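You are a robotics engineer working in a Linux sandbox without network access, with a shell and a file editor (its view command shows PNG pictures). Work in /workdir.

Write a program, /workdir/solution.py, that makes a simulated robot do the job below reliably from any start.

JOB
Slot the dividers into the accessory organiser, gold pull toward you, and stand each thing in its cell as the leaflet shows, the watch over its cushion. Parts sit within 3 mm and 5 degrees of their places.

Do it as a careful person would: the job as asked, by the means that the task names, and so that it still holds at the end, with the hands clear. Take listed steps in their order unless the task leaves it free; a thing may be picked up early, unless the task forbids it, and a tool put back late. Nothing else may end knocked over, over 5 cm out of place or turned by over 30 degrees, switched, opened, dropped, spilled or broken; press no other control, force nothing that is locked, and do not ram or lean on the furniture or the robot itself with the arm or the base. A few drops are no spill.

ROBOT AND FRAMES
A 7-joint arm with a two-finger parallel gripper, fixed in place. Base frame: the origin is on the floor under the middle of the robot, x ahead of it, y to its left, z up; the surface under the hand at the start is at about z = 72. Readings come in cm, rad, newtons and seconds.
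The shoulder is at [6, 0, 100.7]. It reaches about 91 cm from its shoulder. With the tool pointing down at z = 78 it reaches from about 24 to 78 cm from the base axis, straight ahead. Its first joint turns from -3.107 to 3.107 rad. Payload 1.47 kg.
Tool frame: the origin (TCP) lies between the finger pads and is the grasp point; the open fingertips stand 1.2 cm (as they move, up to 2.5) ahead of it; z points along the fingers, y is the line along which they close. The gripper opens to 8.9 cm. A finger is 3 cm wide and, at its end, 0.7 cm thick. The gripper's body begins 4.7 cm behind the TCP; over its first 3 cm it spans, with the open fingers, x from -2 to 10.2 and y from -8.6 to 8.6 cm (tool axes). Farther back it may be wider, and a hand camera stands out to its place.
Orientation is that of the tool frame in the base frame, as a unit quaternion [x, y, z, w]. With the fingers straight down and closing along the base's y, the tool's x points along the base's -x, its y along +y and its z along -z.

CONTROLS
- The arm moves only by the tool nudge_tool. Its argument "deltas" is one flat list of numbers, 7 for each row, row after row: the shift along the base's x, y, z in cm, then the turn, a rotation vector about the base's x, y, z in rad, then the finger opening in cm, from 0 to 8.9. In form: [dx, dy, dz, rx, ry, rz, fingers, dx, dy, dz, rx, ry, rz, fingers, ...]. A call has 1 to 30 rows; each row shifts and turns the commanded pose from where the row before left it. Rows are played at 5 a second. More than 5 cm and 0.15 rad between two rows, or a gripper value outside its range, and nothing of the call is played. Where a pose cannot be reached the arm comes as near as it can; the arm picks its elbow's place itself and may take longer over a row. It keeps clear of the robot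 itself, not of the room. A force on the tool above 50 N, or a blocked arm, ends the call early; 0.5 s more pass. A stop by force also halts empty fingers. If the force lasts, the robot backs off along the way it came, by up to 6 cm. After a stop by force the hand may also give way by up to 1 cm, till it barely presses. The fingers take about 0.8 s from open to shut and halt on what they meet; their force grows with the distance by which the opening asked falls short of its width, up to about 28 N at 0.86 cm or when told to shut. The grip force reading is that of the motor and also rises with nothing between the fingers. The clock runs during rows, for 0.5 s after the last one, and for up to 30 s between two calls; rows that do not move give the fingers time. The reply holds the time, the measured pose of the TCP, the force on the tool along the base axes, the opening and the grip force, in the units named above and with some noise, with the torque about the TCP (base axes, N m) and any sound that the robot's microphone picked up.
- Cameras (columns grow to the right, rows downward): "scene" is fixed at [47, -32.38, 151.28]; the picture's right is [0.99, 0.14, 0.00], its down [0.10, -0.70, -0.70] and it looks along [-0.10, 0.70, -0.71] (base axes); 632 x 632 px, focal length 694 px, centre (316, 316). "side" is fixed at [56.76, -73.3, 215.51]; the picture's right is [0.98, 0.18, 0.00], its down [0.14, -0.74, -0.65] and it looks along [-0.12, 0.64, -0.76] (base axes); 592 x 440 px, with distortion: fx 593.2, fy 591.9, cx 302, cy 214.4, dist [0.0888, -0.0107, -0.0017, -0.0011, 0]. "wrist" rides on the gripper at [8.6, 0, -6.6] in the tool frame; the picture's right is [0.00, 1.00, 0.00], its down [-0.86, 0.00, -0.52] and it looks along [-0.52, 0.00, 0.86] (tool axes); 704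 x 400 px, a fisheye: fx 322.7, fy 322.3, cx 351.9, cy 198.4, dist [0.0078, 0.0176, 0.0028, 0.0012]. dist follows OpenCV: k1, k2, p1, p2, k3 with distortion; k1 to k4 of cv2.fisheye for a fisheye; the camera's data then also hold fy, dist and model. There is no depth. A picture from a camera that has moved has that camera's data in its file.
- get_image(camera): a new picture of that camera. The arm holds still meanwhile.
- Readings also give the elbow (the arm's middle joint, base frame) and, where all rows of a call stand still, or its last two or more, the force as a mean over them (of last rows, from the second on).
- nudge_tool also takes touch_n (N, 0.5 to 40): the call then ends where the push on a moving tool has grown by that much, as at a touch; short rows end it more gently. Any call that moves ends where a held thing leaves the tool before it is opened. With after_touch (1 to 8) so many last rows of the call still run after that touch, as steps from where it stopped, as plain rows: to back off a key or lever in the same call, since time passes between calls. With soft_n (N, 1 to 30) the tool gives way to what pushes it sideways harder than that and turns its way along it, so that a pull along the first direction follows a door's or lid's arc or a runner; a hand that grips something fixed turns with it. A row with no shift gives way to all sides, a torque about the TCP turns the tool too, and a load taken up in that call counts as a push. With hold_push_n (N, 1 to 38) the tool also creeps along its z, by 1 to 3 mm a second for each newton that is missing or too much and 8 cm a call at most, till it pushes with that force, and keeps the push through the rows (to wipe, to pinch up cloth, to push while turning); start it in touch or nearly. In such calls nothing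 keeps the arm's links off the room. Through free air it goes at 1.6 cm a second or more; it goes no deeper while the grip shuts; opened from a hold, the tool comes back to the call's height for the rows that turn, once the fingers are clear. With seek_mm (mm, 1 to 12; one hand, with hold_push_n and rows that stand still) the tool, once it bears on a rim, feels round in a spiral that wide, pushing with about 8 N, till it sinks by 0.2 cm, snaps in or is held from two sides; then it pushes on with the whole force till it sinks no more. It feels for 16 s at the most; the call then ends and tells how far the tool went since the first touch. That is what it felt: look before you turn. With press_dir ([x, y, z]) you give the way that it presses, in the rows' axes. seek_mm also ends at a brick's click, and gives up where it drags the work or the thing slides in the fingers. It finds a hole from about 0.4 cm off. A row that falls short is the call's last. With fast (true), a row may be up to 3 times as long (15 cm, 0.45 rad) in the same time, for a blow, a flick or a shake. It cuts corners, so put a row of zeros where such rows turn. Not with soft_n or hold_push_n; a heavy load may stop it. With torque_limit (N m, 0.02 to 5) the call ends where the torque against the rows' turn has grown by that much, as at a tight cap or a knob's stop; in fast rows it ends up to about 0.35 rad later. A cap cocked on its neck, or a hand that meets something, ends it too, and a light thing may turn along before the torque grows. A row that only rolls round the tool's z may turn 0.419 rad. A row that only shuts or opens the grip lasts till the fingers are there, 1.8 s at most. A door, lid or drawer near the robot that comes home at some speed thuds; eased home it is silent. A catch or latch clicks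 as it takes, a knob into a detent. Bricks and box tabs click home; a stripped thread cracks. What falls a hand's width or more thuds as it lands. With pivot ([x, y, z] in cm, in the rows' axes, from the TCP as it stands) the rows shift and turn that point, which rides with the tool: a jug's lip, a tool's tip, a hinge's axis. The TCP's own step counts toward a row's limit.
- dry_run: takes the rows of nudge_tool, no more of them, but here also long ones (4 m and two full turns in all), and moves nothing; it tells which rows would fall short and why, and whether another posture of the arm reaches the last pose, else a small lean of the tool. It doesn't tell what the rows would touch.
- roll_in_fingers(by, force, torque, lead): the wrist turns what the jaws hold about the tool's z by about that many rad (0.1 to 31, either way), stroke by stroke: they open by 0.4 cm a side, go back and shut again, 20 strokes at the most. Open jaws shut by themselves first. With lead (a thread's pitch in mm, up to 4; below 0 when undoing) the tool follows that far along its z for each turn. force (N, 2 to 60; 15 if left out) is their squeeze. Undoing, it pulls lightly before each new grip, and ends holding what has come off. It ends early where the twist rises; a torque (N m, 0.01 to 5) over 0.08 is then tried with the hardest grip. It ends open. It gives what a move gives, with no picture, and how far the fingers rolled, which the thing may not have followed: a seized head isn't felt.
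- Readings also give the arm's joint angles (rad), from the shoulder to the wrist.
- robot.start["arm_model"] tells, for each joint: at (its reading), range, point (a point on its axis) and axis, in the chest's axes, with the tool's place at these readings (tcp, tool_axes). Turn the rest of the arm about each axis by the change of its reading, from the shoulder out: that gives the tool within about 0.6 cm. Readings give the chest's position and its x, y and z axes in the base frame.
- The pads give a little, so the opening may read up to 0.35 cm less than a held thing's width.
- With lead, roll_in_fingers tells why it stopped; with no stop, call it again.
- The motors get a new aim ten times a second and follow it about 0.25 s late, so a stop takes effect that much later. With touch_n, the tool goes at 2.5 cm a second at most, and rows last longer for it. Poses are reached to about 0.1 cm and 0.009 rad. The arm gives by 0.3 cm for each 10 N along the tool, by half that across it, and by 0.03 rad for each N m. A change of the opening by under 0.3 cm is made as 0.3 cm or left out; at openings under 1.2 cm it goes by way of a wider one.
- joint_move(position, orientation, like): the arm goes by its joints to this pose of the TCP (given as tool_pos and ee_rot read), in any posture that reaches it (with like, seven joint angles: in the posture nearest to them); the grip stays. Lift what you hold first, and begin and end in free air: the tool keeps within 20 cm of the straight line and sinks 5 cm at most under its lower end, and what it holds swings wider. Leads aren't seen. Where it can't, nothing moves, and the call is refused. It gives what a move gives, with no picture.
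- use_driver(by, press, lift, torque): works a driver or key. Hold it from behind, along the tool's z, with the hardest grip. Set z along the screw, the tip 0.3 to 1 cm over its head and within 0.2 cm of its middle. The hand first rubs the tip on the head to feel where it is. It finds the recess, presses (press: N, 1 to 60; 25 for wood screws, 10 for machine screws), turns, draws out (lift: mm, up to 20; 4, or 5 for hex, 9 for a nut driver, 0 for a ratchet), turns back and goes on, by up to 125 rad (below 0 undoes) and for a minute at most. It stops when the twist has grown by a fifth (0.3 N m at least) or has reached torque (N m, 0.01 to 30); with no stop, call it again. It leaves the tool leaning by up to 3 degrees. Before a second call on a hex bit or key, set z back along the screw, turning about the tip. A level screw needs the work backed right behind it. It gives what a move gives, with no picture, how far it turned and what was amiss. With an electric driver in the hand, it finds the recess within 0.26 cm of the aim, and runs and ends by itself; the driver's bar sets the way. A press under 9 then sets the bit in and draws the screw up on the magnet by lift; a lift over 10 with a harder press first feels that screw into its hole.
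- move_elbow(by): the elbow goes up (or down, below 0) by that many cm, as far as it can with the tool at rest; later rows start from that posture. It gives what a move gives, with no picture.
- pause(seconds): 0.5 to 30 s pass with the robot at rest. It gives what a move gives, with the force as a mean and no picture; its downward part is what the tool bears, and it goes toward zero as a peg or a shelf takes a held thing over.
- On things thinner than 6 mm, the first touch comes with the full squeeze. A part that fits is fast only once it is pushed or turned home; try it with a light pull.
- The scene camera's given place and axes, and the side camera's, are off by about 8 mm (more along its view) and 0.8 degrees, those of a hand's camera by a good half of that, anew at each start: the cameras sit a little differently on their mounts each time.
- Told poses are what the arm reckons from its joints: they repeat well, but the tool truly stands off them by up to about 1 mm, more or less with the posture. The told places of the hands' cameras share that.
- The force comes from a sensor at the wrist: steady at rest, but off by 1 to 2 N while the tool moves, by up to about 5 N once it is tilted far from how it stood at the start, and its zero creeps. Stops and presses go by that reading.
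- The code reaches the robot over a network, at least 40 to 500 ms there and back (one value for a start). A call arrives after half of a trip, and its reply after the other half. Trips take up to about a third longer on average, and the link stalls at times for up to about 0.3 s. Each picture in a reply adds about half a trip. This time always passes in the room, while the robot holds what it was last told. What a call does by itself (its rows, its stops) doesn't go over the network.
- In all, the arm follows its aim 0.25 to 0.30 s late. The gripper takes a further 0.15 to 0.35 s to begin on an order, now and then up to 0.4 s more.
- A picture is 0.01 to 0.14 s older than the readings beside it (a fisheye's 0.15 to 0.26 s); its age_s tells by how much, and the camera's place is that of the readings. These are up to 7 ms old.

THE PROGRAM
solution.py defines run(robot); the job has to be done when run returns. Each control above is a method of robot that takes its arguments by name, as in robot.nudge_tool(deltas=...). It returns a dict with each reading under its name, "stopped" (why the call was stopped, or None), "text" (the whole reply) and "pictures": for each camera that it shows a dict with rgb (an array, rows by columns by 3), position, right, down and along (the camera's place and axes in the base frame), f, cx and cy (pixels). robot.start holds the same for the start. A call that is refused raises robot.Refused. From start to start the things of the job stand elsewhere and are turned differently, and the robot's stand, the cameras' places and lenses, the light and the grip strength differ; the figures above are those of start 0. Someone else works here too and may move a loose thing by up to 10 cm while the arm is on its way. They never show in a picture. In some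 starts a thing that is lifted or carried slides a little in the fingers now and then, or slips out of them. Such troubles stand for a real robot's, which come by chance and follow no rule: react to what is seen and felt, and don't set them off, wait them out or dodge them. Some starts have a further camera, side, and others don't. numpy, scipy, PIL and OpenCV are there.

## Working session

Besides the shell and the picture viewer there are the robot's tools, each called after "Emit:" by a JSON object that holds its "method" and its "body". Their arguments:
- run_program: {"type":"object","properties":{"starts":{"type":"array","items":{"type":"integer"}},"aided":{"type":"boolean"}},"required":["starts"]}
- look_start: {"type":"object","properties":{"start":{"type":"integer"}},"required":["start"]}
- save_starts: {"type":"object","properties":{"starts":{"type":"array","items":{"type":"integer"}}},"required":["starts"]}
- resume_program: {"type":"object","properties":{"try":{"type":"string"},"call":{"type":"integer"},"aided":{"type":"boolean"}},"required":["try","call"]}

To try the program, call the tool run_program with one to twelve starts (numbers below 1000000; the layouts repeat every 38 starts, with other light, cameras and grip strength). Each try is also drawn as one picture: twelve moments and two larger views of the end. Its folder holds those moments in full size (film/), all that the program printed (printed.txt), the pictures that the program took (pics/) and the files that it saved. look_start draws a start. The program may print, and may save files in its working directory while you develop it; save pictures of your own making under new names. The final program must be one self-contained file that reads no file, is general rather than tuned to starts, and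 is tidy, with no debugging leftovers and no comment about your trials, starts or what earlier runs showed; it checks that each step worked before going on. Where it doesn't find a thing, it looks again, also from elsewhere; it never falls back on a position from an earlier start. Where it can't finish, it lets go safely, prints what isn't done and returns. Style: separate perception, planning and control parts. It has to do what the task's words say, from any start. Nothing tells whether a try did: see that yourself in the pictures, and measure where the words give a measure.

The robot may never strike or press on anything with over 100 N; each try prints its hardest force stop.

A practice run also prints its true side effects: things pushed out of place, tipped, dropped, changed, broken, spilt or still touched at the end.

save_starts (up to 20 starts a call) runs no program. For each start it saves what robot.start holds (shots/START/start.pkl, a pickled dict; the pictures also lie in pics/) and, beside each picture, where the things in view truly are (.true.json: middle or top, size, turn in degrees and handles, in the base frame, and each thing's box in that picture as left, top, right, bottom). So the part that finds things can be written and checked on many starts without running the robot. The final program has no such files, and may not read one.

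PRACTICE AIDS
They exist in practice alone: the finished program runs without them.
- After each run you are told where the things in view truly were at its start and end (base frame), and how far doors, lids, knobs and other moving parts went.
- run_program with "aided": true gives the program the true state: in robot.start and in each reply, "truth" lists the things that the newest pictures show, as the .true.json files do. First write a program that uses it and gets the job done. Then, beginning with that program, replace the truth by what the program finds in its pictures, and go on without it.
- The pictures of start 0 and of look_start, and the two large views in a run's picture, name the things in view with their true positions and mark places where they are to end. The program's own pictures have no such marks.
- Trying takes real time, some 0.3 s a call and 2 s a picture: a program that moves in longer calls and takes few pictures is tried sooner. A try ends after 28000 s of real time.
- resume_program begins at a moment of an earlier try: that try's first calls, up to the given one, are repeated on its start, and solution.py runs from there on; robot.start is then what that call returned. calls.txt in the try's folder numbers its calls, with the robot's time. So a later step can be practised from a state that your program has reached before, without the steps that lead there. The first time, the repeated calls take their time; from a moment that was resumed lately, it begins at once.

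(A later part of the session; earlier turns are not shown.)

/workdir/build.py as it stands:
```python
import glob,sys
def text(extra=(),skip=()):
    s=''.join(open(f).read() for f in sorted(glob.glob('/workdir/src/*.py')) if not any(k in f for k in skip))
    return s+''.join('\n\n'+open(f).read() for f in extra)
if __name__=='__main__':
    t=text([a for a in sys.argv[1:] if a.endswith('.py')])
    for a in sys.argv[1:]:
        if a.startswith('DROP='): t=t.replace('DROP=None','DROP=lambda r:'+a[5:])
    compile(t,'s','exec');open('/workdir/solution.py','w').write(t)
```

Emit:
{"method": "resume_program", "body": {"try": "runs/032_start223", "call": 197}}

```text
start 223: the program ran to its end; ended at 463 s after 7 calls; force stops 0; side effects: none; picture: runs/034_start223/film.png
truly, at the start (base frame, cm): accessory organiser middle [26.2, 44.4, 75.0], turned -35.0 degrees; long divider middle [1.7, 55.5, 74.4], turned -45.0 degrees; short divider middle [6.3, 60.1, 74.4], turned -45.0 degrees; long divider middle [10.9, 64.7, 74.4], turned -45.0 degrees; short divider middle [15.5, 69.3, 74.4], turned -45.0 degrees; coiled tan belt middle [71.4, 36.2, 74.0], turned -146.0 degrees; amber scent bottle middle [42.9, 29.9, 76.5], turned -44.0 degrees; coiled navy belt middle [59.7, 15.8, 74.9], turned 107.0 degrees; red nail varnish middle [57.5, 30.1, 76.5], turned -147.0 degrees; watch cushion middle [36.1, 12.7, 75.9], turned 137.0 degrees; white nail varnish middle [42.3, 21.5, 76.5], turned 91.0 degrees; purple ring case middle [63.8, 23.5, 75.2], turned 83.0 degrees; green balm pot middle [55.8, 4.0, 74.3], turned -160.0 degrees; teal ring case middle [61.1, 40.3, 74.3], turned -156.0 degrees; gold bangle watch middle [47.3, 34.4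, 73.8], turned 36.0 degrees; blue felt board middle [28.6, 42.8, 73.0], turned -45.0 degrees
truly, at the end (base frame, cm): accessory organiser middle [29.0, 43.1, 75.0], turned -45.0 degrees; long divider middle [31.6, 45.8, 75.7], turned -45.0 degrees; short divider middle [6.3, 60.1, 74.4], turned -45.0 degrees; long divider middle [36.2, 32.4, 76.7], turned -51.0 degrees; short divider middle [15.5, 69.3, 74.4], turned -45.0 degrees; coiled tan belt middle [71.4, 36.2, 74.0], turned -146.0 degrees; amber scent bottle middle [42.9, 29.9, 76.5], turned -44.0 degrees; coiled navy belt middle [59.7, 15.8, 74.9], turned 107.0 degrees; red nail varnish middle [57.5, 30.1, 76.5], turned -147.0 degrees; watch cushion middle [36.1, 12.7, 75.9], turned 137.0 degrees; white nail varnish middle [42.3, 21.5, 76.5], turned 91.0 degrees; purple ring case middle [63.8, 23.5, 75.2], turned 83.0 degrees; green balm pot middle [55.8, 4.0, 74.3], turned -160.0 degrees; teal ring case middle [61.1, 40.3, 74.3], turned -156.0 degrees; gold bangle watch middle [47.3, 34.4, 73.8], turned 36.0 degrees; blue felt board middle [28.6, 42.8, 73.0], turned -45.0 degrees
start [38.6 28.3 86. ] lean 47 J [-0.06 -0.14  0.92  2.63 -1.55  0.46 -3.07] ref [ 0.87 -0.09  0.    2.63 -1.6   0.57 -3.07] None
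105 [[39.0, 28.0, 86.0], [41.0, 28.0, 89.0], [43.0, 28.0, 91.0], [45.0, 27.0, 93.0], [45.0, 26.0, 95.0], [46.0, 26.0, 96.0], [45.0, 25.0, 97.0], [45.0, 26.0, 98.0], [44.0, 26.0, 99.0], [42.0, 27.0, 100.0], [41.0, 29.0, 101.0]] [ 40.   29.5 101.9]
0 [44.6 27.1 92.9] lean 46 J [-0.06 -0.16  0.87  2.45 -1.09  0.65 -2.63] ref [ 0.84 -0.1   0.    2.44 -1.19  0.76 -2.58] None
30 [45.5 25.6 96.8] lean 33 J [-0.06 -0.16  0.81  2.27 -0.59  0.87 -2.23] ref [ 0.79 -0.1   0.    2.26 -0.71  0.94 -2.14] None
60 [42.4 27.1 99.6] lean 13 J [-0.06 -0.14  0.76  2.09 -0.14  1.12 -1.79] ref [ 0.74 -0.1   0.    2.08 -0.24  1.13 -1.71] None
90 [ 40.   29.5 101.9] lean 0 J [-0.06 -0.13  0.74  2.    0.09  1.24 -1.57] ref [ 0.72 -0.09  0.    2.   -0.    1.24 -1.5 ] None
tidy [ 40.   29.5 101.9] lean 0 J [ 0.68 -0.09  0.04  2.    0.    1.24 -1.5 ] ref [ 0.72 -0.09  0.    2.   -0.    1.24 -1.5 ] None
True
home [  6.  40. 103.] lean 0 J [ 0.87 -0.33  0.61  2.13  0.19  1.29 -0.1 ] ref [ 1.57 -0.26  0.    2.13  0.    1.28  0.07] None
```

```bash
cd /workdir && python3 build.py dbg.py
```

```text
(no output)
```

Emit:
{"method": "run_program", "body": {"starts": [223]}}

```text
start 223: the program ran to its end; ended at 2940 s after 1219 calls; force stops 0; side effects: none; picture: runs/035_start223/film.png
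truly, at the start (base frame, cm): accessory organiser middle [26.2, 44.4, 75.0], turned -35.0 degrees; long divider middle [1.7, 55.5, 74.4], turned -45.0 degrees; short divider middle [6.3, 60.1, 74.4], turned -45.0 degrees; long divider middle [10.9, 64.7, 74.4], turned -45.0 degrees; short divider middle [15.5, 69.3, 74.4], turned -45.0 degrees; coiled tan belt middle [71.4, 36.2, 74.0], turned -146.0 degrees; amber scent bottle middle [42.9, 29.9, 76.5], turned -44.0 degrees; coiled navy belt middle [59.7, 15.8, 74.9], turned 107.0 degrees; red nail varnish middle [57.5, 30.1, 76.5], turned -147.0 degrees; watch cushion middle [36.1, 12.7, 75.9], turned 137.0 degrees; white nail varnish middle [42.3, 21.5, 76.5], turned 91.0 degrees; purple ring case middle [63.8, 23.5, 75.2], turned 83.0 degrees; green balm pot middle [55.8, 4.0, 74.3], turned -160.0 degrees; teal ring case middle [61.1, 40.3, 74.3], turned -156.0 degrees; gold bangle watch middle [47.3, 34.4, 73.8], turned 36.0 degrees; blue felt board middle [28.6, 42.8, 73.0], turned -45.0 degrees
truly, at the end (base frame, cm): accessory organiser middle [28.9, 43.0, 75.0], turned -45.0 degrees; long divider middle [31.5, 45.7, 75.7], turned -45.0 degrees; short divider middle [31.8, 40.9, 75.7], turned -135.0 degrees; long divider middle [27.2, 41.3, 75.7], turned -45.0 degrees; short divider middle [26.9, 46.0, 75.7], turned -135.0 degrees; coiled tan belt middle [28.8, 52.7, 76.2], turned -44.0 degrees; amber scent bottle middle [33.7, 47.8, 77.8], turned 45.0 degrees; coiled navy belt middle [38.6, 42.9, 76.2], turned -44.0 degrees; red nail varnish middle [24.4, 48.5, 77.8], turned -133.0 degrees; watch cushion middle [36.1, 12.7, 75.9], turned 137.0 degrees; white nail varnish middle [42.3, 21.5, 76.5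], turned 91.0 degrees; purple ring case middle [63.8, 23.5, 75.2], turned 83.0 degrees; green balm pot middle [55.8, 4.0, 74.3], turned -160.0 degrees; teal ring case middle [61.1, 40.3, 74.3], turned -156.0 degrees; gold bangle watch middle [47.3, 34.4, 73.8], turned 36.0 degrees; blue felt board middle [28.6, 42.7, 73.0], turned -45.0 degrees
[496] watch cushion: it is not found
[645] watch cushion: it is not found
[786] watch cushion: it is not found
[929] watch cushion: it is not found
[1070] watch cushion: it is not found
[1211] watch cushion: it is not found
Not in place: watch cushion, white varnish, purple ring case, balm pot, teal ring case, watch
calls 1219 time 2940 cpu 2287 MB 312
```

```bash
cd /workdir; grep -n "# " runs/035_start223/log.txt | grep -v "in_place\|transfer\|learn" | head -80; cat src/e_find.py
```

```text
23:    # calibrate True [ 0.172 -0.114  0.092  0.005 -0.009 -0.013] board 1.01 [28.56, 42.72, 72.87] (5.4s)
24:    # search 0.70 0.83 0.83 0.97 0.99 0.90 0.68 1.04 0.84 LOST 0.75 0.89 0.74 0.93 1.03 (71.1s)
28:    # refit organiser True score 0.66 mid [26.49, 44.86, 75.06] yaw -34.5 tilt 0.0 (0.2s)
44:    # refit organiser True score 0.66 mid [29.36, 43.43, 75.09] yaw -45.1 tilt 0.0 (0.2s)
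49:    # refit long divider True score 0.95 mid [1.72, 55.39, 74.45] yaw -44.9 tilt 0.0 (0.1s)
72:    # refit organiser True score 0.66 mid [29.34, 43.43, 75.09] yaw -45.1 tilt 0.0 (0.2s)
73:    # refit long divider True score 0.84 mid [31.56, 45.62, 75.87] yaw -45.1 tilt 0.0 (0.1s)
79:    # refit long divider True score 0.91 mid [10.88, 64.56, 74.44] yaw -44.8 tilt 0.0 (0.2s)
104:    # refit organiser True score 0.65 mid [29.33, 43.44, 75.1] yaw -45.1 tilt 0.0 (0.2s)
105:    # refit long divider True score 0.85 mid [27.22, 41.25, 75.85] yaw -44.9 tilt 0.0 (0.2s)
109:    # refit short divider True score 1.11 mid [15.44, 69.16, 74.44] yaw -44.8 tilt 0.0 (0.1s)
134:    # refit organiser True score 0.63 mid [29.33, 43.43, 75.11] yaw -45.1 tilt 0.0 (0.2s)
135:    # refit short divider True score 1.03 mid [26.93, 45.97, 75.88] yaw -135.3 tilt 0.0 (0.2s)
139:    # refit short divider True score 1.09 mid [6.26, 59.95, 74.48] yaw -44.8 tilt 0.0 (0.1s)
162:    # refit organiser True score 0.64 mid [29.33, 43.42, 75.11] yaw -45.1 tilt 0.0 (0.2s)
163:    # refit short divider True score 1.01 mid [31.81, 40.89, 75.85] yaw -135.0 tilt 0.0 (0.2s)
168:    # refit organiser True score 0.64 mid [29.34, 43.43, 75.09] yaw -45.1 tilt 0.0 (0.3s)
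169:    # refit long divider True score 0.82 mid [31.55, 45.65, 75.9] yaw -45.2 tilt 0.0 (0.2s)
170:    # refit long divider True score 0.78 mid [27.16, 41.22, 75.82] yaw -45.1 tilt 0.0 (0.2s)
171:    # refit short divider True score 1.03 mid [26.93, 45.96, 75.83] yaw -135.3 tilt 0.0 (0.2s)
172:    # refit short divider True score 1.02 mid [31.89, 40.96, 75.84] yaw -134.9 tilt 0.0 (0.2s)
175:    # refit tan belt True score 0.85 mid [71.33, 36.18, 74.05] yaw -144.8 tilt 0.0 (1.1s)
194:    # refit organiser True score 0.60 mid [29.34, 43.39, 75.09] yaw -45.1 tilt 0.0 (0.2s)
195:    # refit tan belt True score 0.85 mid [28.88, 52.64, 76.28] yaw -54.6 tilt 0.0 (0.8s)
216:    # refit organiser True score 0.61 mid [29.31, 43.35, 75.08] yaw -45.1 tilt 0.0 (0.2s)
217:    # refit tan belt True score 1.04 mid [28.69, 52.75, 76.31] yaw -36.7 tilt 0.0 (0.8s)
238:    # refit organiser True score 0.57 mid [29.29, 43.4, 75.07] yaw -45.1 tilt 0.0 (0.2s)
239:    # refit tan belt True score 1.01 mid [28.8, 52.7, 76.35] yaw -43.8 tilt 0.0 (0.9s)
244:    # refit scent bottle True score 0.67 mid [42.86, 29.86, 76.44] yaw 45.7 tilt 0.0 (0.7s)
262:    # refit organiser True score 0.69 mid [29.35, 43.43, 75.09] yaw -45.1 tilt 0.0 (0.2s)
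263:    # refit scent bottle True score 0.69 mid [33.7, 47.75, 77.81] yaw 136.3 tilt 0.0 (1.7s)
268:    # refit navy belt True score 1.05 mid [59.74, 15.74, 75.01] yaw 95.7 tilt 0.0 (0.6s)
286:    # refit organiser True score 0.72 mid [29.31, 43.4, 75.08] yaw -45.1 tilt 0.0 (0.2s)
287:    # refit navy belt True score 1.02 mid [38.77, 42.74, 76.35] yaw -34.5 tilt 0.0 (0.8s)
308:    # refit organiser True score 0.72 mid [29.31, 43.43, 75.07] yaw -45.1 tilt 0.0 (0.2s)
309:    # refit navy belt True score 1.02 mid [38.63, 42.81, 76.32] yaw -45.0 tilt 0.0 (0.8s)
314:    # refit red varnish True score 0.69 mid [57.52, 30.03, 76.42] yaw -44.9 tilt 0.0 (0.5s)
334:    # refit organiser True score 0.56 mid [29.35, 43.44, 75.1] yaw -44.9 tilt 0.0 (0.2s)
335:    # refit red varnish True score 0.59 mid [24.36, 48.44, 77.84] yaw -29.9 tilt 0.0 (1.6s)
352:    # search 0.56 0.82 0.78 1.03 1.02 1.01 0.69 1.02 0.59 0.50 0.75 0.89 0.74 0.93 1.03 (81.7s)
355:    # refit watch cushion False score 0.50 mid [90.27, 3.76, 73.77] yaw 54.3 tilt 99.0 (0.5s)
356:    # lose watch cushion (0.0s)
381:    # search 0.56 0.82 0.78 1.03 1.02 1.01 0.69 1.02 0.59 0.55 0.75 0.89 0.74 0.93 1.03 (56.2s)
382:    # refit watch cushion False score 0.55 mid [32.57, 96.13, 74.94] yaw 138.0 tilt 101.5 (0.0s)
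383:    # lose watch cushion (0.0s)
404:    # search 0.56 0.82 0.78 1.03 1.02 1.01 0.69 1.02 0.59 0.53 0.75 0.89 0.74 0.93 1.03 (83.1s)
405:    # refit watch cushion False score 0.53 mid [12.3, 114.76, 75.8] yaw 126.0 tilt 91.7 (0.0s)
406:    # lose watch cushion (0.0s)
425:    # search 0.56 0.82 0.78 1.03 1.02 1.01 0.69 1.02 0.59 0.48 0.75 0.89 0.74 0.93 1.03 (87.3s)
428:    # refit watch cushion False score 0.48 mid [90.0, 3.34, 73.77] yaw 63.7 tilt 87.7 (0.5s)
429:    # lose watch cushion (0.0s)
430:    # TROUBLE ('it is not found',)
456:    # search 0.56 0.82 0.78 1.03 1.02 1.01 0.69 1.02 0.59 0.55 0.75 0.89 0.74 0.93 1.03 (96.8s)
460:    # refit organiser True score 0.61 mid [29.31, 43.41, 75.08] yaw -45.0 tilt 0.0 (0.2s)
461:    # refit tan belt True score 0.92 mid [28.75, 52.67, 76.29] yaw -43.4 tilt 0.0 (0.4s)
462:    # refit scent bottle True score 0.75 mid [33.7, 47.74, 77.86] yaw 135.4 tilt 0.0 (0.2s)
463:    # refit navy belt True score 1.12 mid [38.62, 42.82, 76.33] yaw -43.8 tilt 0.0 (0.4s)
464:    # refit red varnish True score 0.68 mid [24.35, 48.43, 77.88] yaw -30.0 tilt 0.0 (0.1s)
465:    # refit watch cushion False score 0.55 mid [33.97, 94.3, 75.17] yaw 142.1 tilt 97.0 (0.0s)
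466:    # lose watch cushion (0.0s)
487:    # search 0.61 0.82 0.78 1.03 1.02 0.92 0.75 1.12 0.68 0.46 0.75 0.89 0.74 0.93 1.03 (91.5s)
488:    # refit watch cushion False score 0.46 mid [31.93, 96.17, 75.48] yaw 161.7 tilt 79.0 (0.0s)
489:    # lose watch cushion (0.0s)
508:    # search 0.61 0.82 0.78 1.03 1.02 0.92 0.75 1.12 0.68 0.53 0.75 0.89 0.74 0.93 1.03 (92.3s)
511:    # refit watch cushion False score 0.53 mid [90.38, 3.8, 73.79] yaw 50.6 tilt 99.6 (0.5s)
512:    # lose watch cushion (0.0s)
541:    # search 0.61 0.82 0.78 1.03 1.02 0.92 0.75 1.12 0.68 0.57 0.75 0.89 0.74 0.93 1.03 (70.5s)
542:    # refit watch cushion False score 0.57 mid [33.0, 95.98, 74.82] yaw 131.7 tilt 104.5 (0.0s)
543:    # lose watch cushion (0.0s)
544:    # TROUBLE ('it is not found',)
549:    # refit organiser True score 0.62 mid [29.34, 43.4, 75.08] yaw -45.0 tilt 0.0 (0.2s)
550:    # refit tan belt True score 0.96 mid [28.77, 52.65, 76.26] yaw -43.9 tilt 0.0 (0.4s)
551:    # refit scent bottle True score 0.76 mid [33.72, 47.74, 77.84] yaw 134.4 tilt 0.0 (0.1s)
552:    # refit navy belt True score 1.12 mid [38.63, 42.79, 76.28] yaw -45.0 tilt 0.0 (0.3s)
553:    # refit red varnish True score 0.68 mid [24.35, 48.41, 77.83] yaw -30.0 tilt 0.0 (0.1s)
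576:    # search 0.62 0.82 0.78 1.03 1.02 0.96 0.76 1.12 0.68 0.45 0.75 0.89 0.74 0.93 1.03 (89.0s)
577:    # refit watch cushion False score 0.45 mid [31.7, 96.93, 75.16] yaw 152.6 tilt 88.1 (0.0s)
578:    # lose watch cushion (0.0s)
595:    # search 0.62 0.82 0.78 1.03 1.02 0.96 0.76 1.12 0.68 0.48 0.75 0.89 0.74 0.93 1.03 (93.0s)
598:    # refit watch cushion False score 0.48 mid [90.21, 3.51, 73.67] yaw 54.7 tilt 97.0 (0.6s)


class Plan:
    """A square grid of spots on a level plane."""

    def __init__(self, frame, half, pitch):
        self.frame, self.pitch = frame, pitch
        self.xs, self.ys = (np.arange(-h, h + pitch / 2, pitch) for h in half)
        self.local = np.stack(np.meshgrid(self.xs, self.ys, 0.0), -1)[:, :, 0]

    def points(self, height=0.0):
        return self.frame.apply(self.local + height * Z)

    def look_up(self, view, image, height=0.0):
        """An image's values at the spots, and which of them the view shows."""
        pixels = view.project(self.points(height))
        return view.sample(image, pixels), view.sees(pixels)

    def stamp(self, half, yaw, radius):
        """A turned rectangle as a mask with this grid's pitch."""
        steps = np.arange(-int(radius / self.pitch), int(radius / self.pitch) + 1) * self.pitch
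        spots = np.stack(np.meshgrid(steps, steps), -1) @ turn(yaw * Z)[:2, :2]
        return np.clip((half - np.abs(spots)).min(-1) / self.pitch + 0.5, 0, 1).astype(np.float32)


def find_board(views, shoulder, table_height):
    """The felt board: a blue oblong amid wood. Its +y side is the one away from the robot."""
    plan = Plan(Pose(p=(*shoulder[:2], table_height + BOARD_THICKNESS)), (120, 120), 1.0)
    blue, seen = np.zeros((2, *plan.local.shape[:2]), np.float32)
    within_reach = np.linalg.norm(plan.local, axis=2) < 90
    for view in views:
        colour, shown = plan.look_up(view, view.colours(1.0))
        blueness = colour[..., 2] - colour[..., 1]
        if (shown & within_reach).sum() > 500:
            low, high = np.percentile(blueness[shown & within_reach], (10, 90))
            blue += shown * np.tanh(3 * (blueness - (low + high) / 2) / (high - low + 0.1))
            seen += shown
    blue /= np.maximum(seen, 1)
    best = Body(BOARD, plan.frame, -1.0)
    for yaw in np.arange(0, 180, 1.5) * DEG:
        inner, edge, outer = (plan.stamp(BOARD_HALF + grow, yaw, 53) for grow in (-4.0, -0.5, 3.0))
        kernel = inner / inner.sum() + (edge - inner) / (edge - inner).sum() - 2 * (outer - edge) / (outer - edge).sum()
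        match = cv2.filter2D(blue, -1, kernel / 4, borderType=cv2.BORDER_CONSTANT) * within_reach
        if match.max() > best.score:
            centre = plan.points()[np.unravel_index(match.argmax(), match.shape)]
            away = turn(yaw * Z)[:, 1] @ (centre - shoulder) > 0
            best = Body(BOARD, Pose.flat(*centre, yaw if away else yaw - np.pi), float(match.max()))
    return best


def felt_colour(views, board):
    plan = Plan(board.pose, FELT_HALF, 1.0)
    return np.median(np.vstack([colour[shown] for colour, shown in (plan.look_up(v, v.colours()) for v in views)]), 0)


def find_leaflet(views, cloud, board):
    """The leaflet's stand behind the board: its plane from the cloud of spots, its ends from its edges."""
    spots = board.pose.local(cloud) + BOARD_THICKNESS * Z
    foot = spots[:, 1] - spots[:, 2] * np.tan(LEAFLET_LEAN)
    raised = (spots[:, 2] > 3) & (spots[:, 2] < 26) & (np.abs(spots[:, 0]) < 50) & (foot > 10) & (foot < 40)
    if raised.sum() < 20:
        return None
    counts, edges = np.histogram(foot[raised], 30, (10, 40))
    line = (0.0, edges[counts.argmax()] + 0.5)
    for slack in (1.5, 1.0, 0.6, 0.6):
        on_sheet = raised & (np.abs(foot - np.polyval(line, spots[:, 0])) < slack)
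        line = np.polyfit(spots[on_sheet, 0], foot[on_sheet], 1)
    guesses = [Body(LEAFLET_SHEET, board.pose @ Pose.flat(x, np.polyval(line, x), -BOARD_THICKNESS, np.arctan(line[0])))
               for x in np.percentile(spots[on_sheet, 0], (2, 98)).mean() + np.arange(-4, 5, 2)]
    best = max((fit_body(g, views, freedom_of(g, 0.7, 0, 0, 0.01)) for g in guesses), key=lambda b: b.score)
    return Body(LEAFLET_STAND, best.pose, best.score)


def ground_under(board, points, margin=0.0):
    """The height of the board or of the table under points."""
    on_board = np.all(np.abs(board.pose.local(points)[..., :2]) < BOARD_HALF + margin, -1)
    return board.pose.p[2] - BOARD_THICKNESS * ~on_board


def depth_in_ground(board, body):
    corners = body.pose.apply(body.kind.points)
    return (ground_under(board, corners, -0.3) - corners[:, 2]).max()


@dataclass
class Spot:
    """Where a part may be, going by colour alone."""
    strength: float
    pose: Pose
    lying: bool = False


@cache
def stencils(kind, lying, pitch):
    """For each turn about the vertical, weights that are positive on a kind's cross-section and negative around it."""
    reach = pitch * np.ceil(kind.reach / pitch + 5)
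    grid, found = Plan(Pose(), (reach, reach), pitch), []
    cut = Pose(turn(np.pi / 2 * X), kind.middle[2] * Y) if lying else Pose(p=-0.9 * Z)
    for yaw in np.arange(0, 180, 2.0) * DEG if kind.symmetry == 2 else [0.0]:
        points = (Pose.flat(0, 0, 0, yaw) @ cut).local(grid.local)
        away = np.min([s.distance(points) for s in kind.solids if s.material == kind.solids[0].material], 0)
        if kind.bore:
            away = np.maximum(away, kind.bore - np.linalg.norm(points[..., :2], axis=-1))
        inside, around = away < 0.1, (away > 0.9) & (away < 1.9)
        found.append((yaw, (inside / inside.sum() - around / around.sum()).astype(np.float32)))
    return found


class Finder:
    """Finds parts anywhere on the table: likely spots by colour in all views at once, then fits of their edges."""

    def __init__(self, views, board, tray=None):
        """Once the organiser is known, parts may also have fallen into it or onto each other."""
        self.views, self.board, self.tray = views, board, tray
        self.plan = Plan(board.pose @ Pose(p=(5, 5, 0)), (65, 33), 0.4)
        self._pixels = {}

    def sighted(self, view, points):
        """The pixels of points in a view, and which of the points it shows."""
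        pixels = view.project(points).astype(np.float32)
        shown = view.sees(pixels)
        if self.tray:
            shown[shown] = ~self.tray.hides(view.eye, points[shown])
        return pixels, shown

    def evidence(self, material, height):
        """For each spot of a level slice, how well the views agree that the material is there."""
        if height not in self._pixels:
            self._pixels[height] = [self.sighted(view, self.plan.points(height)) for view in self.views]
        total = sum(np.log(v.sample(v.likeness(material), p) + 0.15) * shown
                    for v, (p, shown) in zip(self.views, self._pixels[height]))
        return np.exp((total + 0.7 * np.log(0.15)) / (sum(shown for _, shown in self._pixels[height]) + 0.7))

    def spots(self, kind, height, lying, count, taken=()):
        """The spots and turns at which a slice looks most like the kind's cross-section."""
        material = kind.solids[0].material
        evidence = self.evidence(material, height).astype(np.float32)
        best, best_yaw = np.full(evidence.shape, -1.0), np.zeros(evidence.shape)
        for yaw, stencil in stencils(kind, lying, self.plan.pitch):
            match = cv2.filter2D(evidence, -1, stencil)
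            best_yaw[match > best], best = yaw, np.maximum(match, best)
        points, found = self.plan.points(height), []
        for body in taken:
            if (kind, body.kind) != (WATCH, CUSHION) and (body.kind is not HOLDERS or not kind.plate):
                near = np.linalg.norm(points - body.middle, axis=2) < body.kind.reach + 1
                away = np.min([s.distance(body.pose.local(points[near])) for s in body.kind.solids], 0)
                margin = 0.6 * (body.kind is kind) if kind.plate and body.kind is not LEAFLET_STAND else 1.2
                best[near] = np.where(away < margin, -1, best[near])
        for _ in range(count):
            k = np.unravel_index(best.argmax(), best.shape)
            found.append(Spot(best[k], Pose.flat(*points[k], self.board.pose.yaw + best_yaw[k]), lying))
            off = found[-1].pose.local(points)
            best[(np.abs(off[..., 0]) < max(3, kind.reach)) & (np.abs(off[..., 1]) < 3)] = -1
        return found

    def resting_poses(self, kind, spot, level):
        """The ways in which a part may stand, lean or lie at a spot, on something at a level."""
        upright = Pose(spot.pose.R, (*spot.pose.p[:2], level))
        if kind.plate and self.tray:
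            rolls = (55, 90, 125) if spot.lying else (0, 30, -30)
            turns = [spot.pose.R @ turn(pitch * DEG * Y) @ turn(roll * DEG * X) for pitch in (0, 7, -7, 14, -14)
                     for roll in rolls]
            return [Pose(R, spot.pose.p + shift * spot.pose.R[:, 0] - R @ kind.middle) for R in turns
                    for shift in (0, -2, 2)]
        if kind.symmetry == 2:
            return [upright]
        poses = [upright.turned(a * DEG * Z) for a in ((0, 30, 60) if kind.symmetry == 4 else (0,))]
        local = self.board.pose.local(upright.p)[:2]
        overhang = np.abs(local) - BOARD_HALF
        for k in np.flatnonzero(np.abs(overhang) < 3):
            lean = 16 * DEG * np.cross(Z, self.board.pose.R[:, k] * np.sign(local[k]))
            middle = np.array([*upright.p[:2], self.board.pose.p[2] - 0.45])
            poses += [Pose(p.R, middle).turned(lean) for p in poses if p.tilt < 0.01]
        main, tilts = kind.solids[0], [90]
        if self.tray and np.all(np.abs(self.tray.pose.local(upright.p)[:2]) < TRAY_HALF + 4):
            tilts += [30, 60, 125]
        turns = [turn(a * DEG * Z) @ turn(tilt * DEG * Y) for tilt in tilts for a in range(0, 360, 30)]
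        for R in turns + [turn(np.pi * Y)] * bool(self.tray and not kind.drum):
            foot = ((kind.points - main.centre) @ R[2]).min()
            poses.append(Pose(R, upright.p - foot * Z - R @ main.centre))
        return poses

    def fit_at(self, kind, spot, level, blockers):
        """The most credible body of a kind at a spot."""
        views = best_views(self.views, spot.pose.p, 6)
        guesses = [Body(kind, pose) for pose in self.resting_poses(kind, spot, level)]
        rough = sorted((fit_body(g, views, loose(g), blockers, (2.0,), 1, 8.0) for g in guesses), key=credit)
        fits = [fit_body(g, self.views, loose(g), blockers, (1.5, 1.0)) for g in rough[-3:]]
        if kind.symmetry != 2:
            fits.append(fit_body(guesses[0], self.views, freedom_of(guesses[0], 0.5, 0.1, 0, 0.25), blockers))
        for fit in fits:
            fit.score -= self.doubt(fit, blockers)
        return max(fits, key=credit)

    def doubt(self, body, blockers):
        """What speaks against a fit: it doubles a known part, sinks into something or shows no notches."""
        doubled = any(b.kind is body.kind and np.linalg.norm(b.middle - body.middle) < 1.2 for b in blockers)
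        corners = body.pose.apply(body.kind.points)
        sunk = depth_in_ground(self.board, body) > 0.9 or any(
            solid.distance(b.pose.local(corners)).min() < -1.2 for b in blockers for solid in b.kind.solids)
        plain = (body.kind.plate and self.tray
                 and max(streak_contrast(b, self.views, blockers) for b in (body, upended(body))) < 0.1)
        return doubled + 0.3 * sunk + 0.3 * bool(plain)

    def find(self, kind, blockers):
        """The best fitting body of a kind; its score tells whether it is really there."""
        if kind.plate and self.tray:
            slices = list(itertools.product((0.4, 1.3, 2.2, 3.1, 4.0, 4.9), (False, True)))
        else:
            heights = (2.2,) if kind.symmetry == 2 else (0.6, 2.4, 4.2, 5.6) if self.tray else (0.6,)
            slices = [(height, False) for height in heights]
        spots = sorted((s for slice_ in slices for s in self.spots(kind, *slice_, 8, blockers)),
                       key=lambda s: -s.strength)
        best = Body(kind, self.board.pose, -1.0)
        for spot in spots[:24 if self.tray else 8]:
            if best.score > (SURE_FIT if spot.strength > 0.6 * spots[0].strength else FAIR_FIT):
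                break
            fit = self.fit_at(kind, spot, self.level_under(spot.pose.p), blockers)
            best = max(best, fit, key=credit) if fit.seen > 0.8 else best
        if best.score < POOR_FIT:
            return best
        return stand_level(face_right_way(best, self.views, blockers), self.views, blockers)

    def level_under(self, point):
        """The height on which a part seen at a point is likely to rest."""
        if self.tray and np.all(np.abs(self.tray.pose.local(point)[:2]) < TRAY_HALF):
            foot = self.tray.pose.p[2]
            return foot + (TRAY_HEIGHT if point[2] > foot + TRAY_HEIGHT + 0.5 else TRAY_FLOOR)
        return ground_under(self.board, point)


SURE_FIT, FAIR_FIT, POOR_FIT = 0.75, 0.55, 0.42


def credit(body):
    """A fit's score, with the odds that most things stand upright."""
    return body.score - 0.08 * (body.pose.tilt > 35 * DEG)


def best_views(views, point, count):
    """The nearest views that show a point."""
    showing = [v for v in views if v.sees(v.project(point[None]))[0]]
    return sorted(showing, key=lambda v: np.linalg.norm(v.eye - point))[:count]


def loose(body, share=1.0):
    """How far a body's pose may be off when only its spot is known."""
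    if body.kind is TRAY:
        return share * freedom_of(body, 0.6, 0.15, 0, 0.04)
    if body.kind.plate:
        along = body.pose.R[:, 0]
        turns = [np.r_[0, 0, 0, axis] for axis in (0.15 * along, 0.03 * np.cross(Z, along), 0.03 * Z)]
        return share * np.column_stack([freedom_of(body, 0.5, 0.3, 0, 0), *turns])
    return share * freedom_of(body, 0.5, 0.35, 0.14, 0.25)


def upended(body):
    return replace(body, pose=body.pose.turned(np.pi * body.pose.R[:, 1], body.middle))


def streak_contrast(body, views, blockers):
    """How much the places of a divider's notches or of the watch's minute hand stand out."""
    contrasts = [0.05]
    for view, (middle, half) in itertools.product(views, body.kind.streaks):
        facing = unit(body.pose.local(view.eye) - middle)[1] * np.sign(middle[1])
        patch = np.array([-1, 0, 1])[:, None, None] * Z + np.linspace(-3, 3, 13)[:, None] * X
        points = body.pose.apply(middle + half * patch)
        pixels = view.project(points)
        if facing > 0.25 and view.sees(pixels).all() and not any(
                b.hides(view.eye, points[1] + 0.35 * unit(view.eye - points[1])).any() for b in blockers):
            shade = view.sample(view.colours(), pixels).mean(0) * EdgeScan.CONTRAST
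            contrasts.append(np.sqrt(((shade[4:9] - shade[0]) * (shade[4:9] - shade[-1])).sum(1).max(initial=0)))
    return np.mean(contrasts)


def right_way_up(body, views, blockers):
    """Settle which end is up, of a part whose ends look much alike."""
    other = upended(body)
    if not body.kind.streaks:
        other = face_right_way(fit_body(other, views, loose(other, 0.4), blockers, (1.2,), 3, 4.0), views, blockers)
        return other if other.score > body.score + 0.05 else body
    if streak_contrast(other, views, blockers) < 1.3 * streak_contrast(body, views, blockers):
        return body
    return fit_body(other, views, loose(other, 0.3), blockers, (), 3, 3.0)


def face_right_way(body, views, blockers):
    """Settle which way a pull, a buckle or a watch face points."""
    if body.kind is TRAY:
        trays = [Body(TRAY, body.pose.turned(k * np.pi * Z), body.score, body.seen) for k in (0, 1)]
        pulls = [Body(PULL, tray.pose) for tray in trays]
        scores = [fit_body(p, views, freedom_of(p, 0.05, 0.1, 0, 0), [body, *blockers], (), 1, 2.0).score
                  for p in pulls]
        return trays[int(np.argmax(scores))]
    if body.kind.plate:
        return right_way_up(body, views, blockers)
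    if body.kind.symmetry != 1:
        return body
    guesses = [Body(body.kind, body.pose @ Pose.flat(0, 0, 0, a)) for a in np.arange(0, 360, 20) * DEG]
    guesses = [fit_body(g, views, freedom_of(g, 0.1, 0.05, 0.02, 0.12), blockers, (1.0,), 1, 4.0) for g in guesses]
    best = max(guesses, key=lambda b: b.score)
    return fit_body(best, views, loose(best, 0.3), blockers, (), 3, 3.0)


def stand_level(body, views, blockers):
    """Fit a thing that seems almost upright once more, as quite upright. A real lean fits much better than that."""
    most = 7 * DEG if body.kind.plate else 20 * DEG
    if body.kind is TRAY or body.pose.tilt > most or (body.kind.plate and abs(body.pose.R[2, 0]) > 1.2 * DEG):
        return body
    level = Body(body.kind, body.pose.levelled(body.middle))
    level = fit_body(level, views, freedom_of(level, 0.1, 0.1, 0, 0.05), blockers, (), 3, 3.0)
    return level if body.pose.tilt < 7 * DEG or level.score > body.score - 0.12 else body


@cache
def coil_pattern():
    """Spots on a coiled belt's top with their shade: the band is light, the gaps and the hole are dark."""
    spots = Plan(Pose(p=4 * Z), (2.2, 2.2), 0.02).points()
    radius = np.linalg.norm(spots[..., :2], axis=2)
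    turns = (radius - 0.61) / 0.3 - np.arctan2(spots[..., 1], spots[..., 0]) / (2 * np.pi) % 1
    gap = (np.abs(wrap(turns, 1)) < 0.12) & (turns > 0.5)
    shade = ndimage.gaussian_filter((turns > 0) * np.where(gap, 0.5, 1), 2.5)
    keep = (radius > 0.45) & (radius < 2) & np.all(np.indices(radius.shape) % 2 == 0, 0)
    return spots[keep], shade[keep]


def coil_turn(pose, view):
    """By how much a belt is turned from a pose, going by its coil's inner end, and how well the coil matches."""
    spots, shade = coil_pattern()
    grey = view.rgb.mean(2)
    inner_end = np.linalg.norm(spots[:, :2] - (0.75, 0), axis=1) < 0.35

    def mismatch(shift, spin, rows):
        pixels = view.project((pose @ Pose.flat(*shift, spin)).apply(spots[rows]))
        seen = ndimage.map_coordinates(grey, pixels.T[::-1], order=1)
        return unit(seen - seen.mean()) - unit(shade[rows] - shade[rows].mean())
    centring = least_squares(mismatch, np.zeros(3), x_scale=(1, 1, 6), args=(0.0, ~inner_end), max_nfev=20)
    spin = min(np.arange(-20, 20.1, 0.5) * DEG, key=lambda a: np.linalg.norm(mismatch(centring.x, a, inner_end)))
    return spin, 1 - centring.cost


def align_coil(body, views):
    """A belt's pose with its turn about its axis taken from the views that show its coil."""
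    turns = [spin for spin, match in (coil_turn(body.pose, view) for view in views) if match > 0.8]
    return body.pose @ Pose.flat(0, 0, 0, np.median(turns)) if turns else body.pose
```

View /workdir/runs/035_start223/film.png

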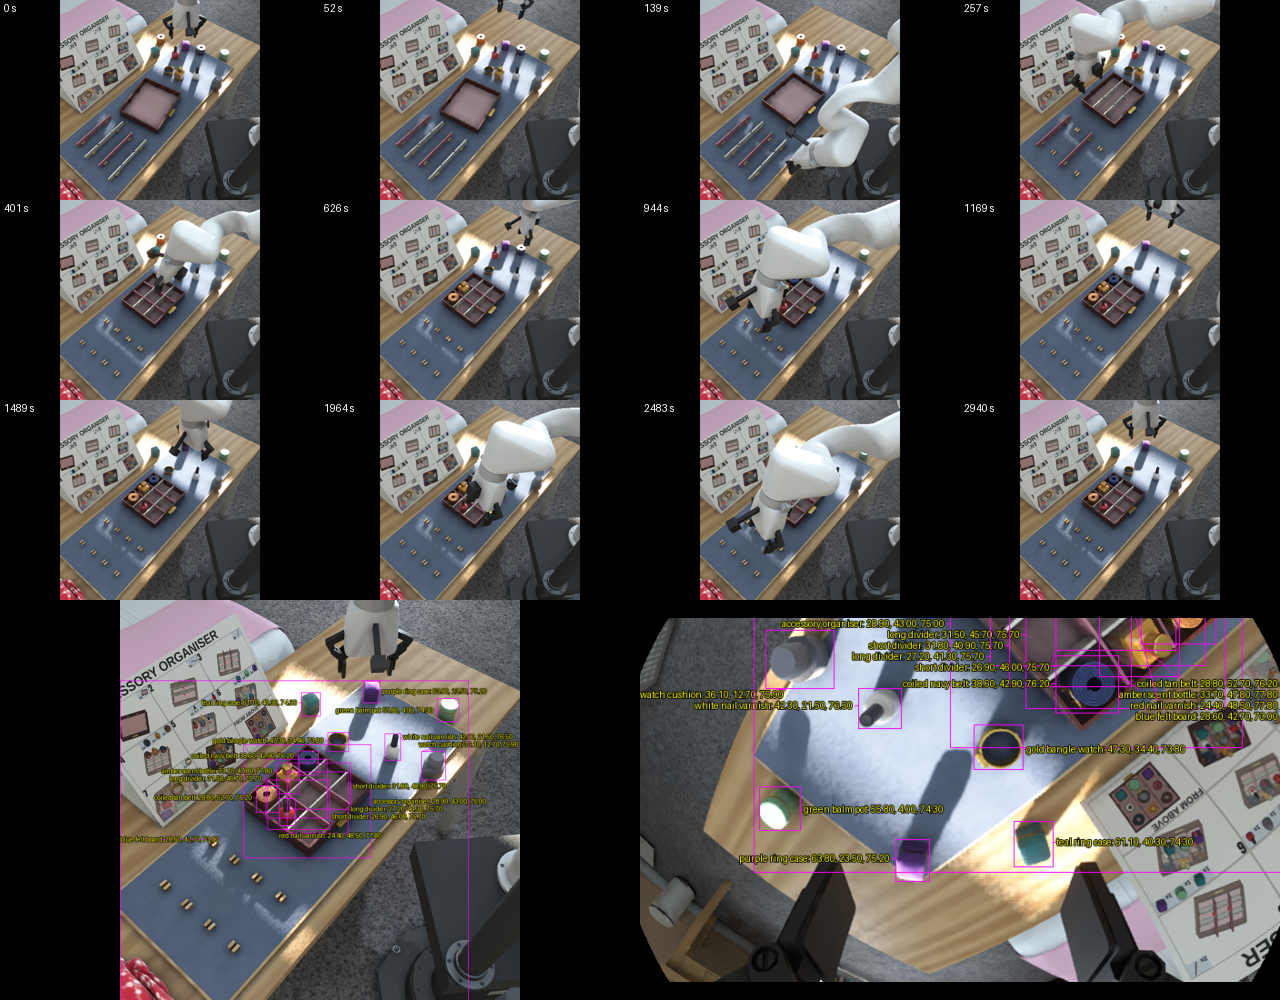

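```bash
cd /workdir && cp tmp/solution_032.py solution.py && sed -n 60,200p dev.py; cat src/c_view.py | sed -n 1,110p; grep -n "CUSHION\|CREAM\|Material\|pale" src/b_kit.py
```

```text
    return st,V,cloud,truth,B
def err(b,o):
    k=b.kind;d=np.linalg.norm(b.middle-o.middle)
    tilt=np.arccos(np.clip(b.pose.R[:,2]@o.pose.R[:,2],-1,1))/DEG
    sp=0 if not k.symmetry or o.pose.tilt>0.1 else wrap((o.pose.inv()@b.pose).yaw,2*np.pi/(1 if k is TRAY else k.symmetry))/DEG
    return d,tilt,sp
RUNS=[r for r in sorted(glob.glob('runs/*_start*')) if os.path.exists(r+'/bodies.pkl')]
class Log:
    def __init__(s,run):
        run=run if run.startswith('runs') else 'runs/'+run
        s.run=run;D=pickle.load(open(run+'/log.pkl','rb'));s.log=D['log'];s.start=D['start'];s.end=D['state']
        s.pics=[e for e in s.log if e['name']=='get_image'];s.by={e['n']:e for e in s.log}
        s.files={int(os.path.basename(f).split('_')[0]):f for f in glob.glob(run+'/pics/*_wrist.*g')}
        ks=sorted(k for k in s.files if k>0)[-len(s.pics):];s.files={e['n']:s.files[k] for e,k in zip(s.pics,ks)}
    def view(s,n):
        e=s.by[n];pic=dict(e['cam'],rgb=np.ascontiguousarray(cv2.imread(s.files[n])[:,:,::-1]))
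        return View(pic,e['width'],s.end['mount'],s.end['balance'])
    def scene(s,n=None):
        st=s.by[n]['state'] if n else s.end;S=Scene();B=lambda k,v:v and Body(k,Pose(v[0],v[1]),v[2])
        S.mount_error,S.balance=st['mount'],st['balance'];S.board=B(BOARD,st['board']);S.leaflet=B(LEAFLET_STAND,st['leaflet']);S.tray=B(TRAY,st['tray'])
        S.holders=[B(HOLDERS,v) for v in st['holders']];S.parts=[B(k,v) for (k,_),v in zip(LEAFLET_STEPS,st['parts'])]
        S.divided=st.get('divided',False);S.tumbled=set(st.get('tumbled',()))
        S.load=st['load'] and (S.parts[st['load'][0]] if st['load'][0]>=0 else S.tray,Pose(*st['load'][1:]))
        return S
    def truth(s,n): return [t for t in s.by[n]['r'].get('truth') or [] if kind_of(t)]
    def where(s,pat): return [e['n'] for e in s.pics if pat in e['where']]
def show(ims,cols=3,scale=1.0,labels=None): sheet(ims,'tmp/a.png',cols,scale,labels)


# ======================================================================================
# Perception
# ======================================================================================

# The hand camera's nominal place in the tool frame (columns: right, down, along).
CAMERA_MOUNT = Pose(turn(-0.5435 * Y) @ np.stack([Y, -X, Z], 1), (8.64, -0.03, -6.65))


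def fingertip_lead(opening):
    """How far the fingertips stand ahead of the TCP; the fingers swing on links."""
    return 1.2 + np.sqrt(5.5 ** 2 - (opening / 2 - 0.85) ** 2) - np.sqrt(5.5 ** 2 - 3.6 ** 2)


def finger_solids(opening):
    """The pads, fingers and links of the hand, in the tool frame."""
    tip, solids = fingertip_lead(opening), []
    for side in (-1, 1):
        def y(offset):
            return side * (opening / 2 + offset)
        solids += [box((-1.5, 1.5), (y(0), y(0.7)), (tip - 4, tip)),
                   box((-1.4, 1.4), (y(0), y(1.5)), (tip - 5.5, tip - 0.7)),
                   Solid([(x, *yz) for x in (-1.6, 1.6) for yz in
                          ((y(0.5), tip - 4.0), (y(2.0), tip - 4.0), (y(4.2), -5.5), (y(4.2), -8), (0, -8))])]
    return solids


COLOUR_PITCH, COLOUR_ORIGIN, COLOUR_BINS = np.array([0.15, 0.02, 0.02]), np.array([-2.1, -1.2, -1.5]), (27, 150, 120)


@cache
def likeness_tables():
    """For each material and colour: how that material compares with the likeliest one, from 0 to 1."""
    colours = np.indices(COLOUR_BINS, np.float32).reshape(3, -1).T * np.float32(COLOUR_PITCH)

    def odds(mean, triangle):
        root = np.zeros((3, 3), np.float32)
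        root[np.tril_indices(3)] = triangle
        off = (((colours - np.float32(mean - COLOUR_ORIGIN)) @ np.linalg.inv(root).T) ** 2).sum(1)
        return (1 + off / 6) ** -4.5 / np.linalg.det(root)
    best = reduce(np.maximum, itertools.starmap(odds, PALETTE.values()), 0.5)
    return {material: np.sqrt(odds(*spread) / best).astype(np.float16) for material, spread in PALETTE.items()}


class View:
    """One picture with its camera."""

    def __init__(self, picture, opening=None, mount_error=np.zeros(6), balance=np.zeros(3)):
        self.rgb = picture['rgb']
        self.focal = np.array([picture['f'], picture.get('fy', picture['f'])])
        self.centre = np.array([picture['cx'], picture['cy']])
        self.fisheye = picture.get('model') == 'fisheye'
        self.dist = np.array(picture.get('dist', np.zeros(5)), float)
        axes = np.stack([picture['right'], picture['down'], picture['along']], 1)
        self.told = Pose(Rotation.from_matrix(axes).as_matrix(), picture['position'])
        self.tool = self.told @ CAMERA_MOUNT.inv()
        self.opening = opening
        self.correct(mount_error, balance)

    def correct(self, mount_error, balance):
        """Take account of how the camera sits on its mount, and of the felt's colour in its pictures."""
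        self.camera = self.told @ Pose(turn(mount_error[3:]), mount_error[:3])
        self.eye = self.camera.p
        self.balance = balance
        self._valid = self._colours = self._bins = None
        self._maps = {}

    def project(self, points):
        q = self.camera.local(points)
        r = np.hypot(q[..., 0], q[..., 1]) + 1e-9
        k = self.dist
        if self.fisheye:
            t = np.arctan2(r, q[..., 2])
            s = t * t
            scale = t * (1 + s * (k[0] + s * (k[1] + s * (k[2] + s * k[3])))) / r
        else:
            depth = np.maximum(q[..., 2], 1e-3)
            s = np.minimum((r / depth) ** 2, 1.0)
            scale = (1 + s * (k[0] + s * k[1])) / depth
        return q[..., :2] * scale[..., None] * self.focal + self.centre

    def directions(self, pixels):
        """Unit rays of a fisheye's pixels, in the camera's frame."""
        xy = (pixels - self.centre) / self.focal
        r = np.linalg.norm(xy, axis=1) + 1e-9
        t, k = r.copy(), self.dist
        for _ in range(12):
            s = t * t
            t = r / (1 + s * (k[0] + s * (k[1] + s * (k[2] + s * k[3]))))
        return np.column_stack([xy * (np.sin(t) / r)[:, None], np.cos(t)])

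    @property
    def valid(self):
        """Mask of the pixels that show the room rather than the hand or the lens's rim."""
        if self._valid is None:
            mask = np.zeros(self.rgb.shape[:2], np.uint8)
            mask[2:-2, 2:-2] = 1
            if self.fisheye:
                mask &= cv2.circle(np.zeros_like(mask), self.centre.astype(int), 340, 1, -1)
            if self.opening is not None:
                for solid in finger_solids(self.opening):
                    pixels = self.project(self.tool.apply(solid.points))
                    outline = cv2.convexHull(pixels.round().astype(np.int32))
                    cv2.fillConvexPoly(mask, outline, 0)
                    cv2.polylines(mask, [outline], True, 0, 9)
            self._valid = mask
        return self._valid

    @staticmethod
61:        self.pale = not self.plate and self.solids[0].material in ('white', 'grey')
160:CUSHION, WATCH = cushion('watch cushion'), watch('watch')
168:    (varnish('red varnish', 'red'), cell(-1, 0)), (CUSHION, cell(0, 0)),
174:RESTS_ON = {SHORT_DIVIDER: LONG_DIVIDER, WATCH: CUSHION}
```

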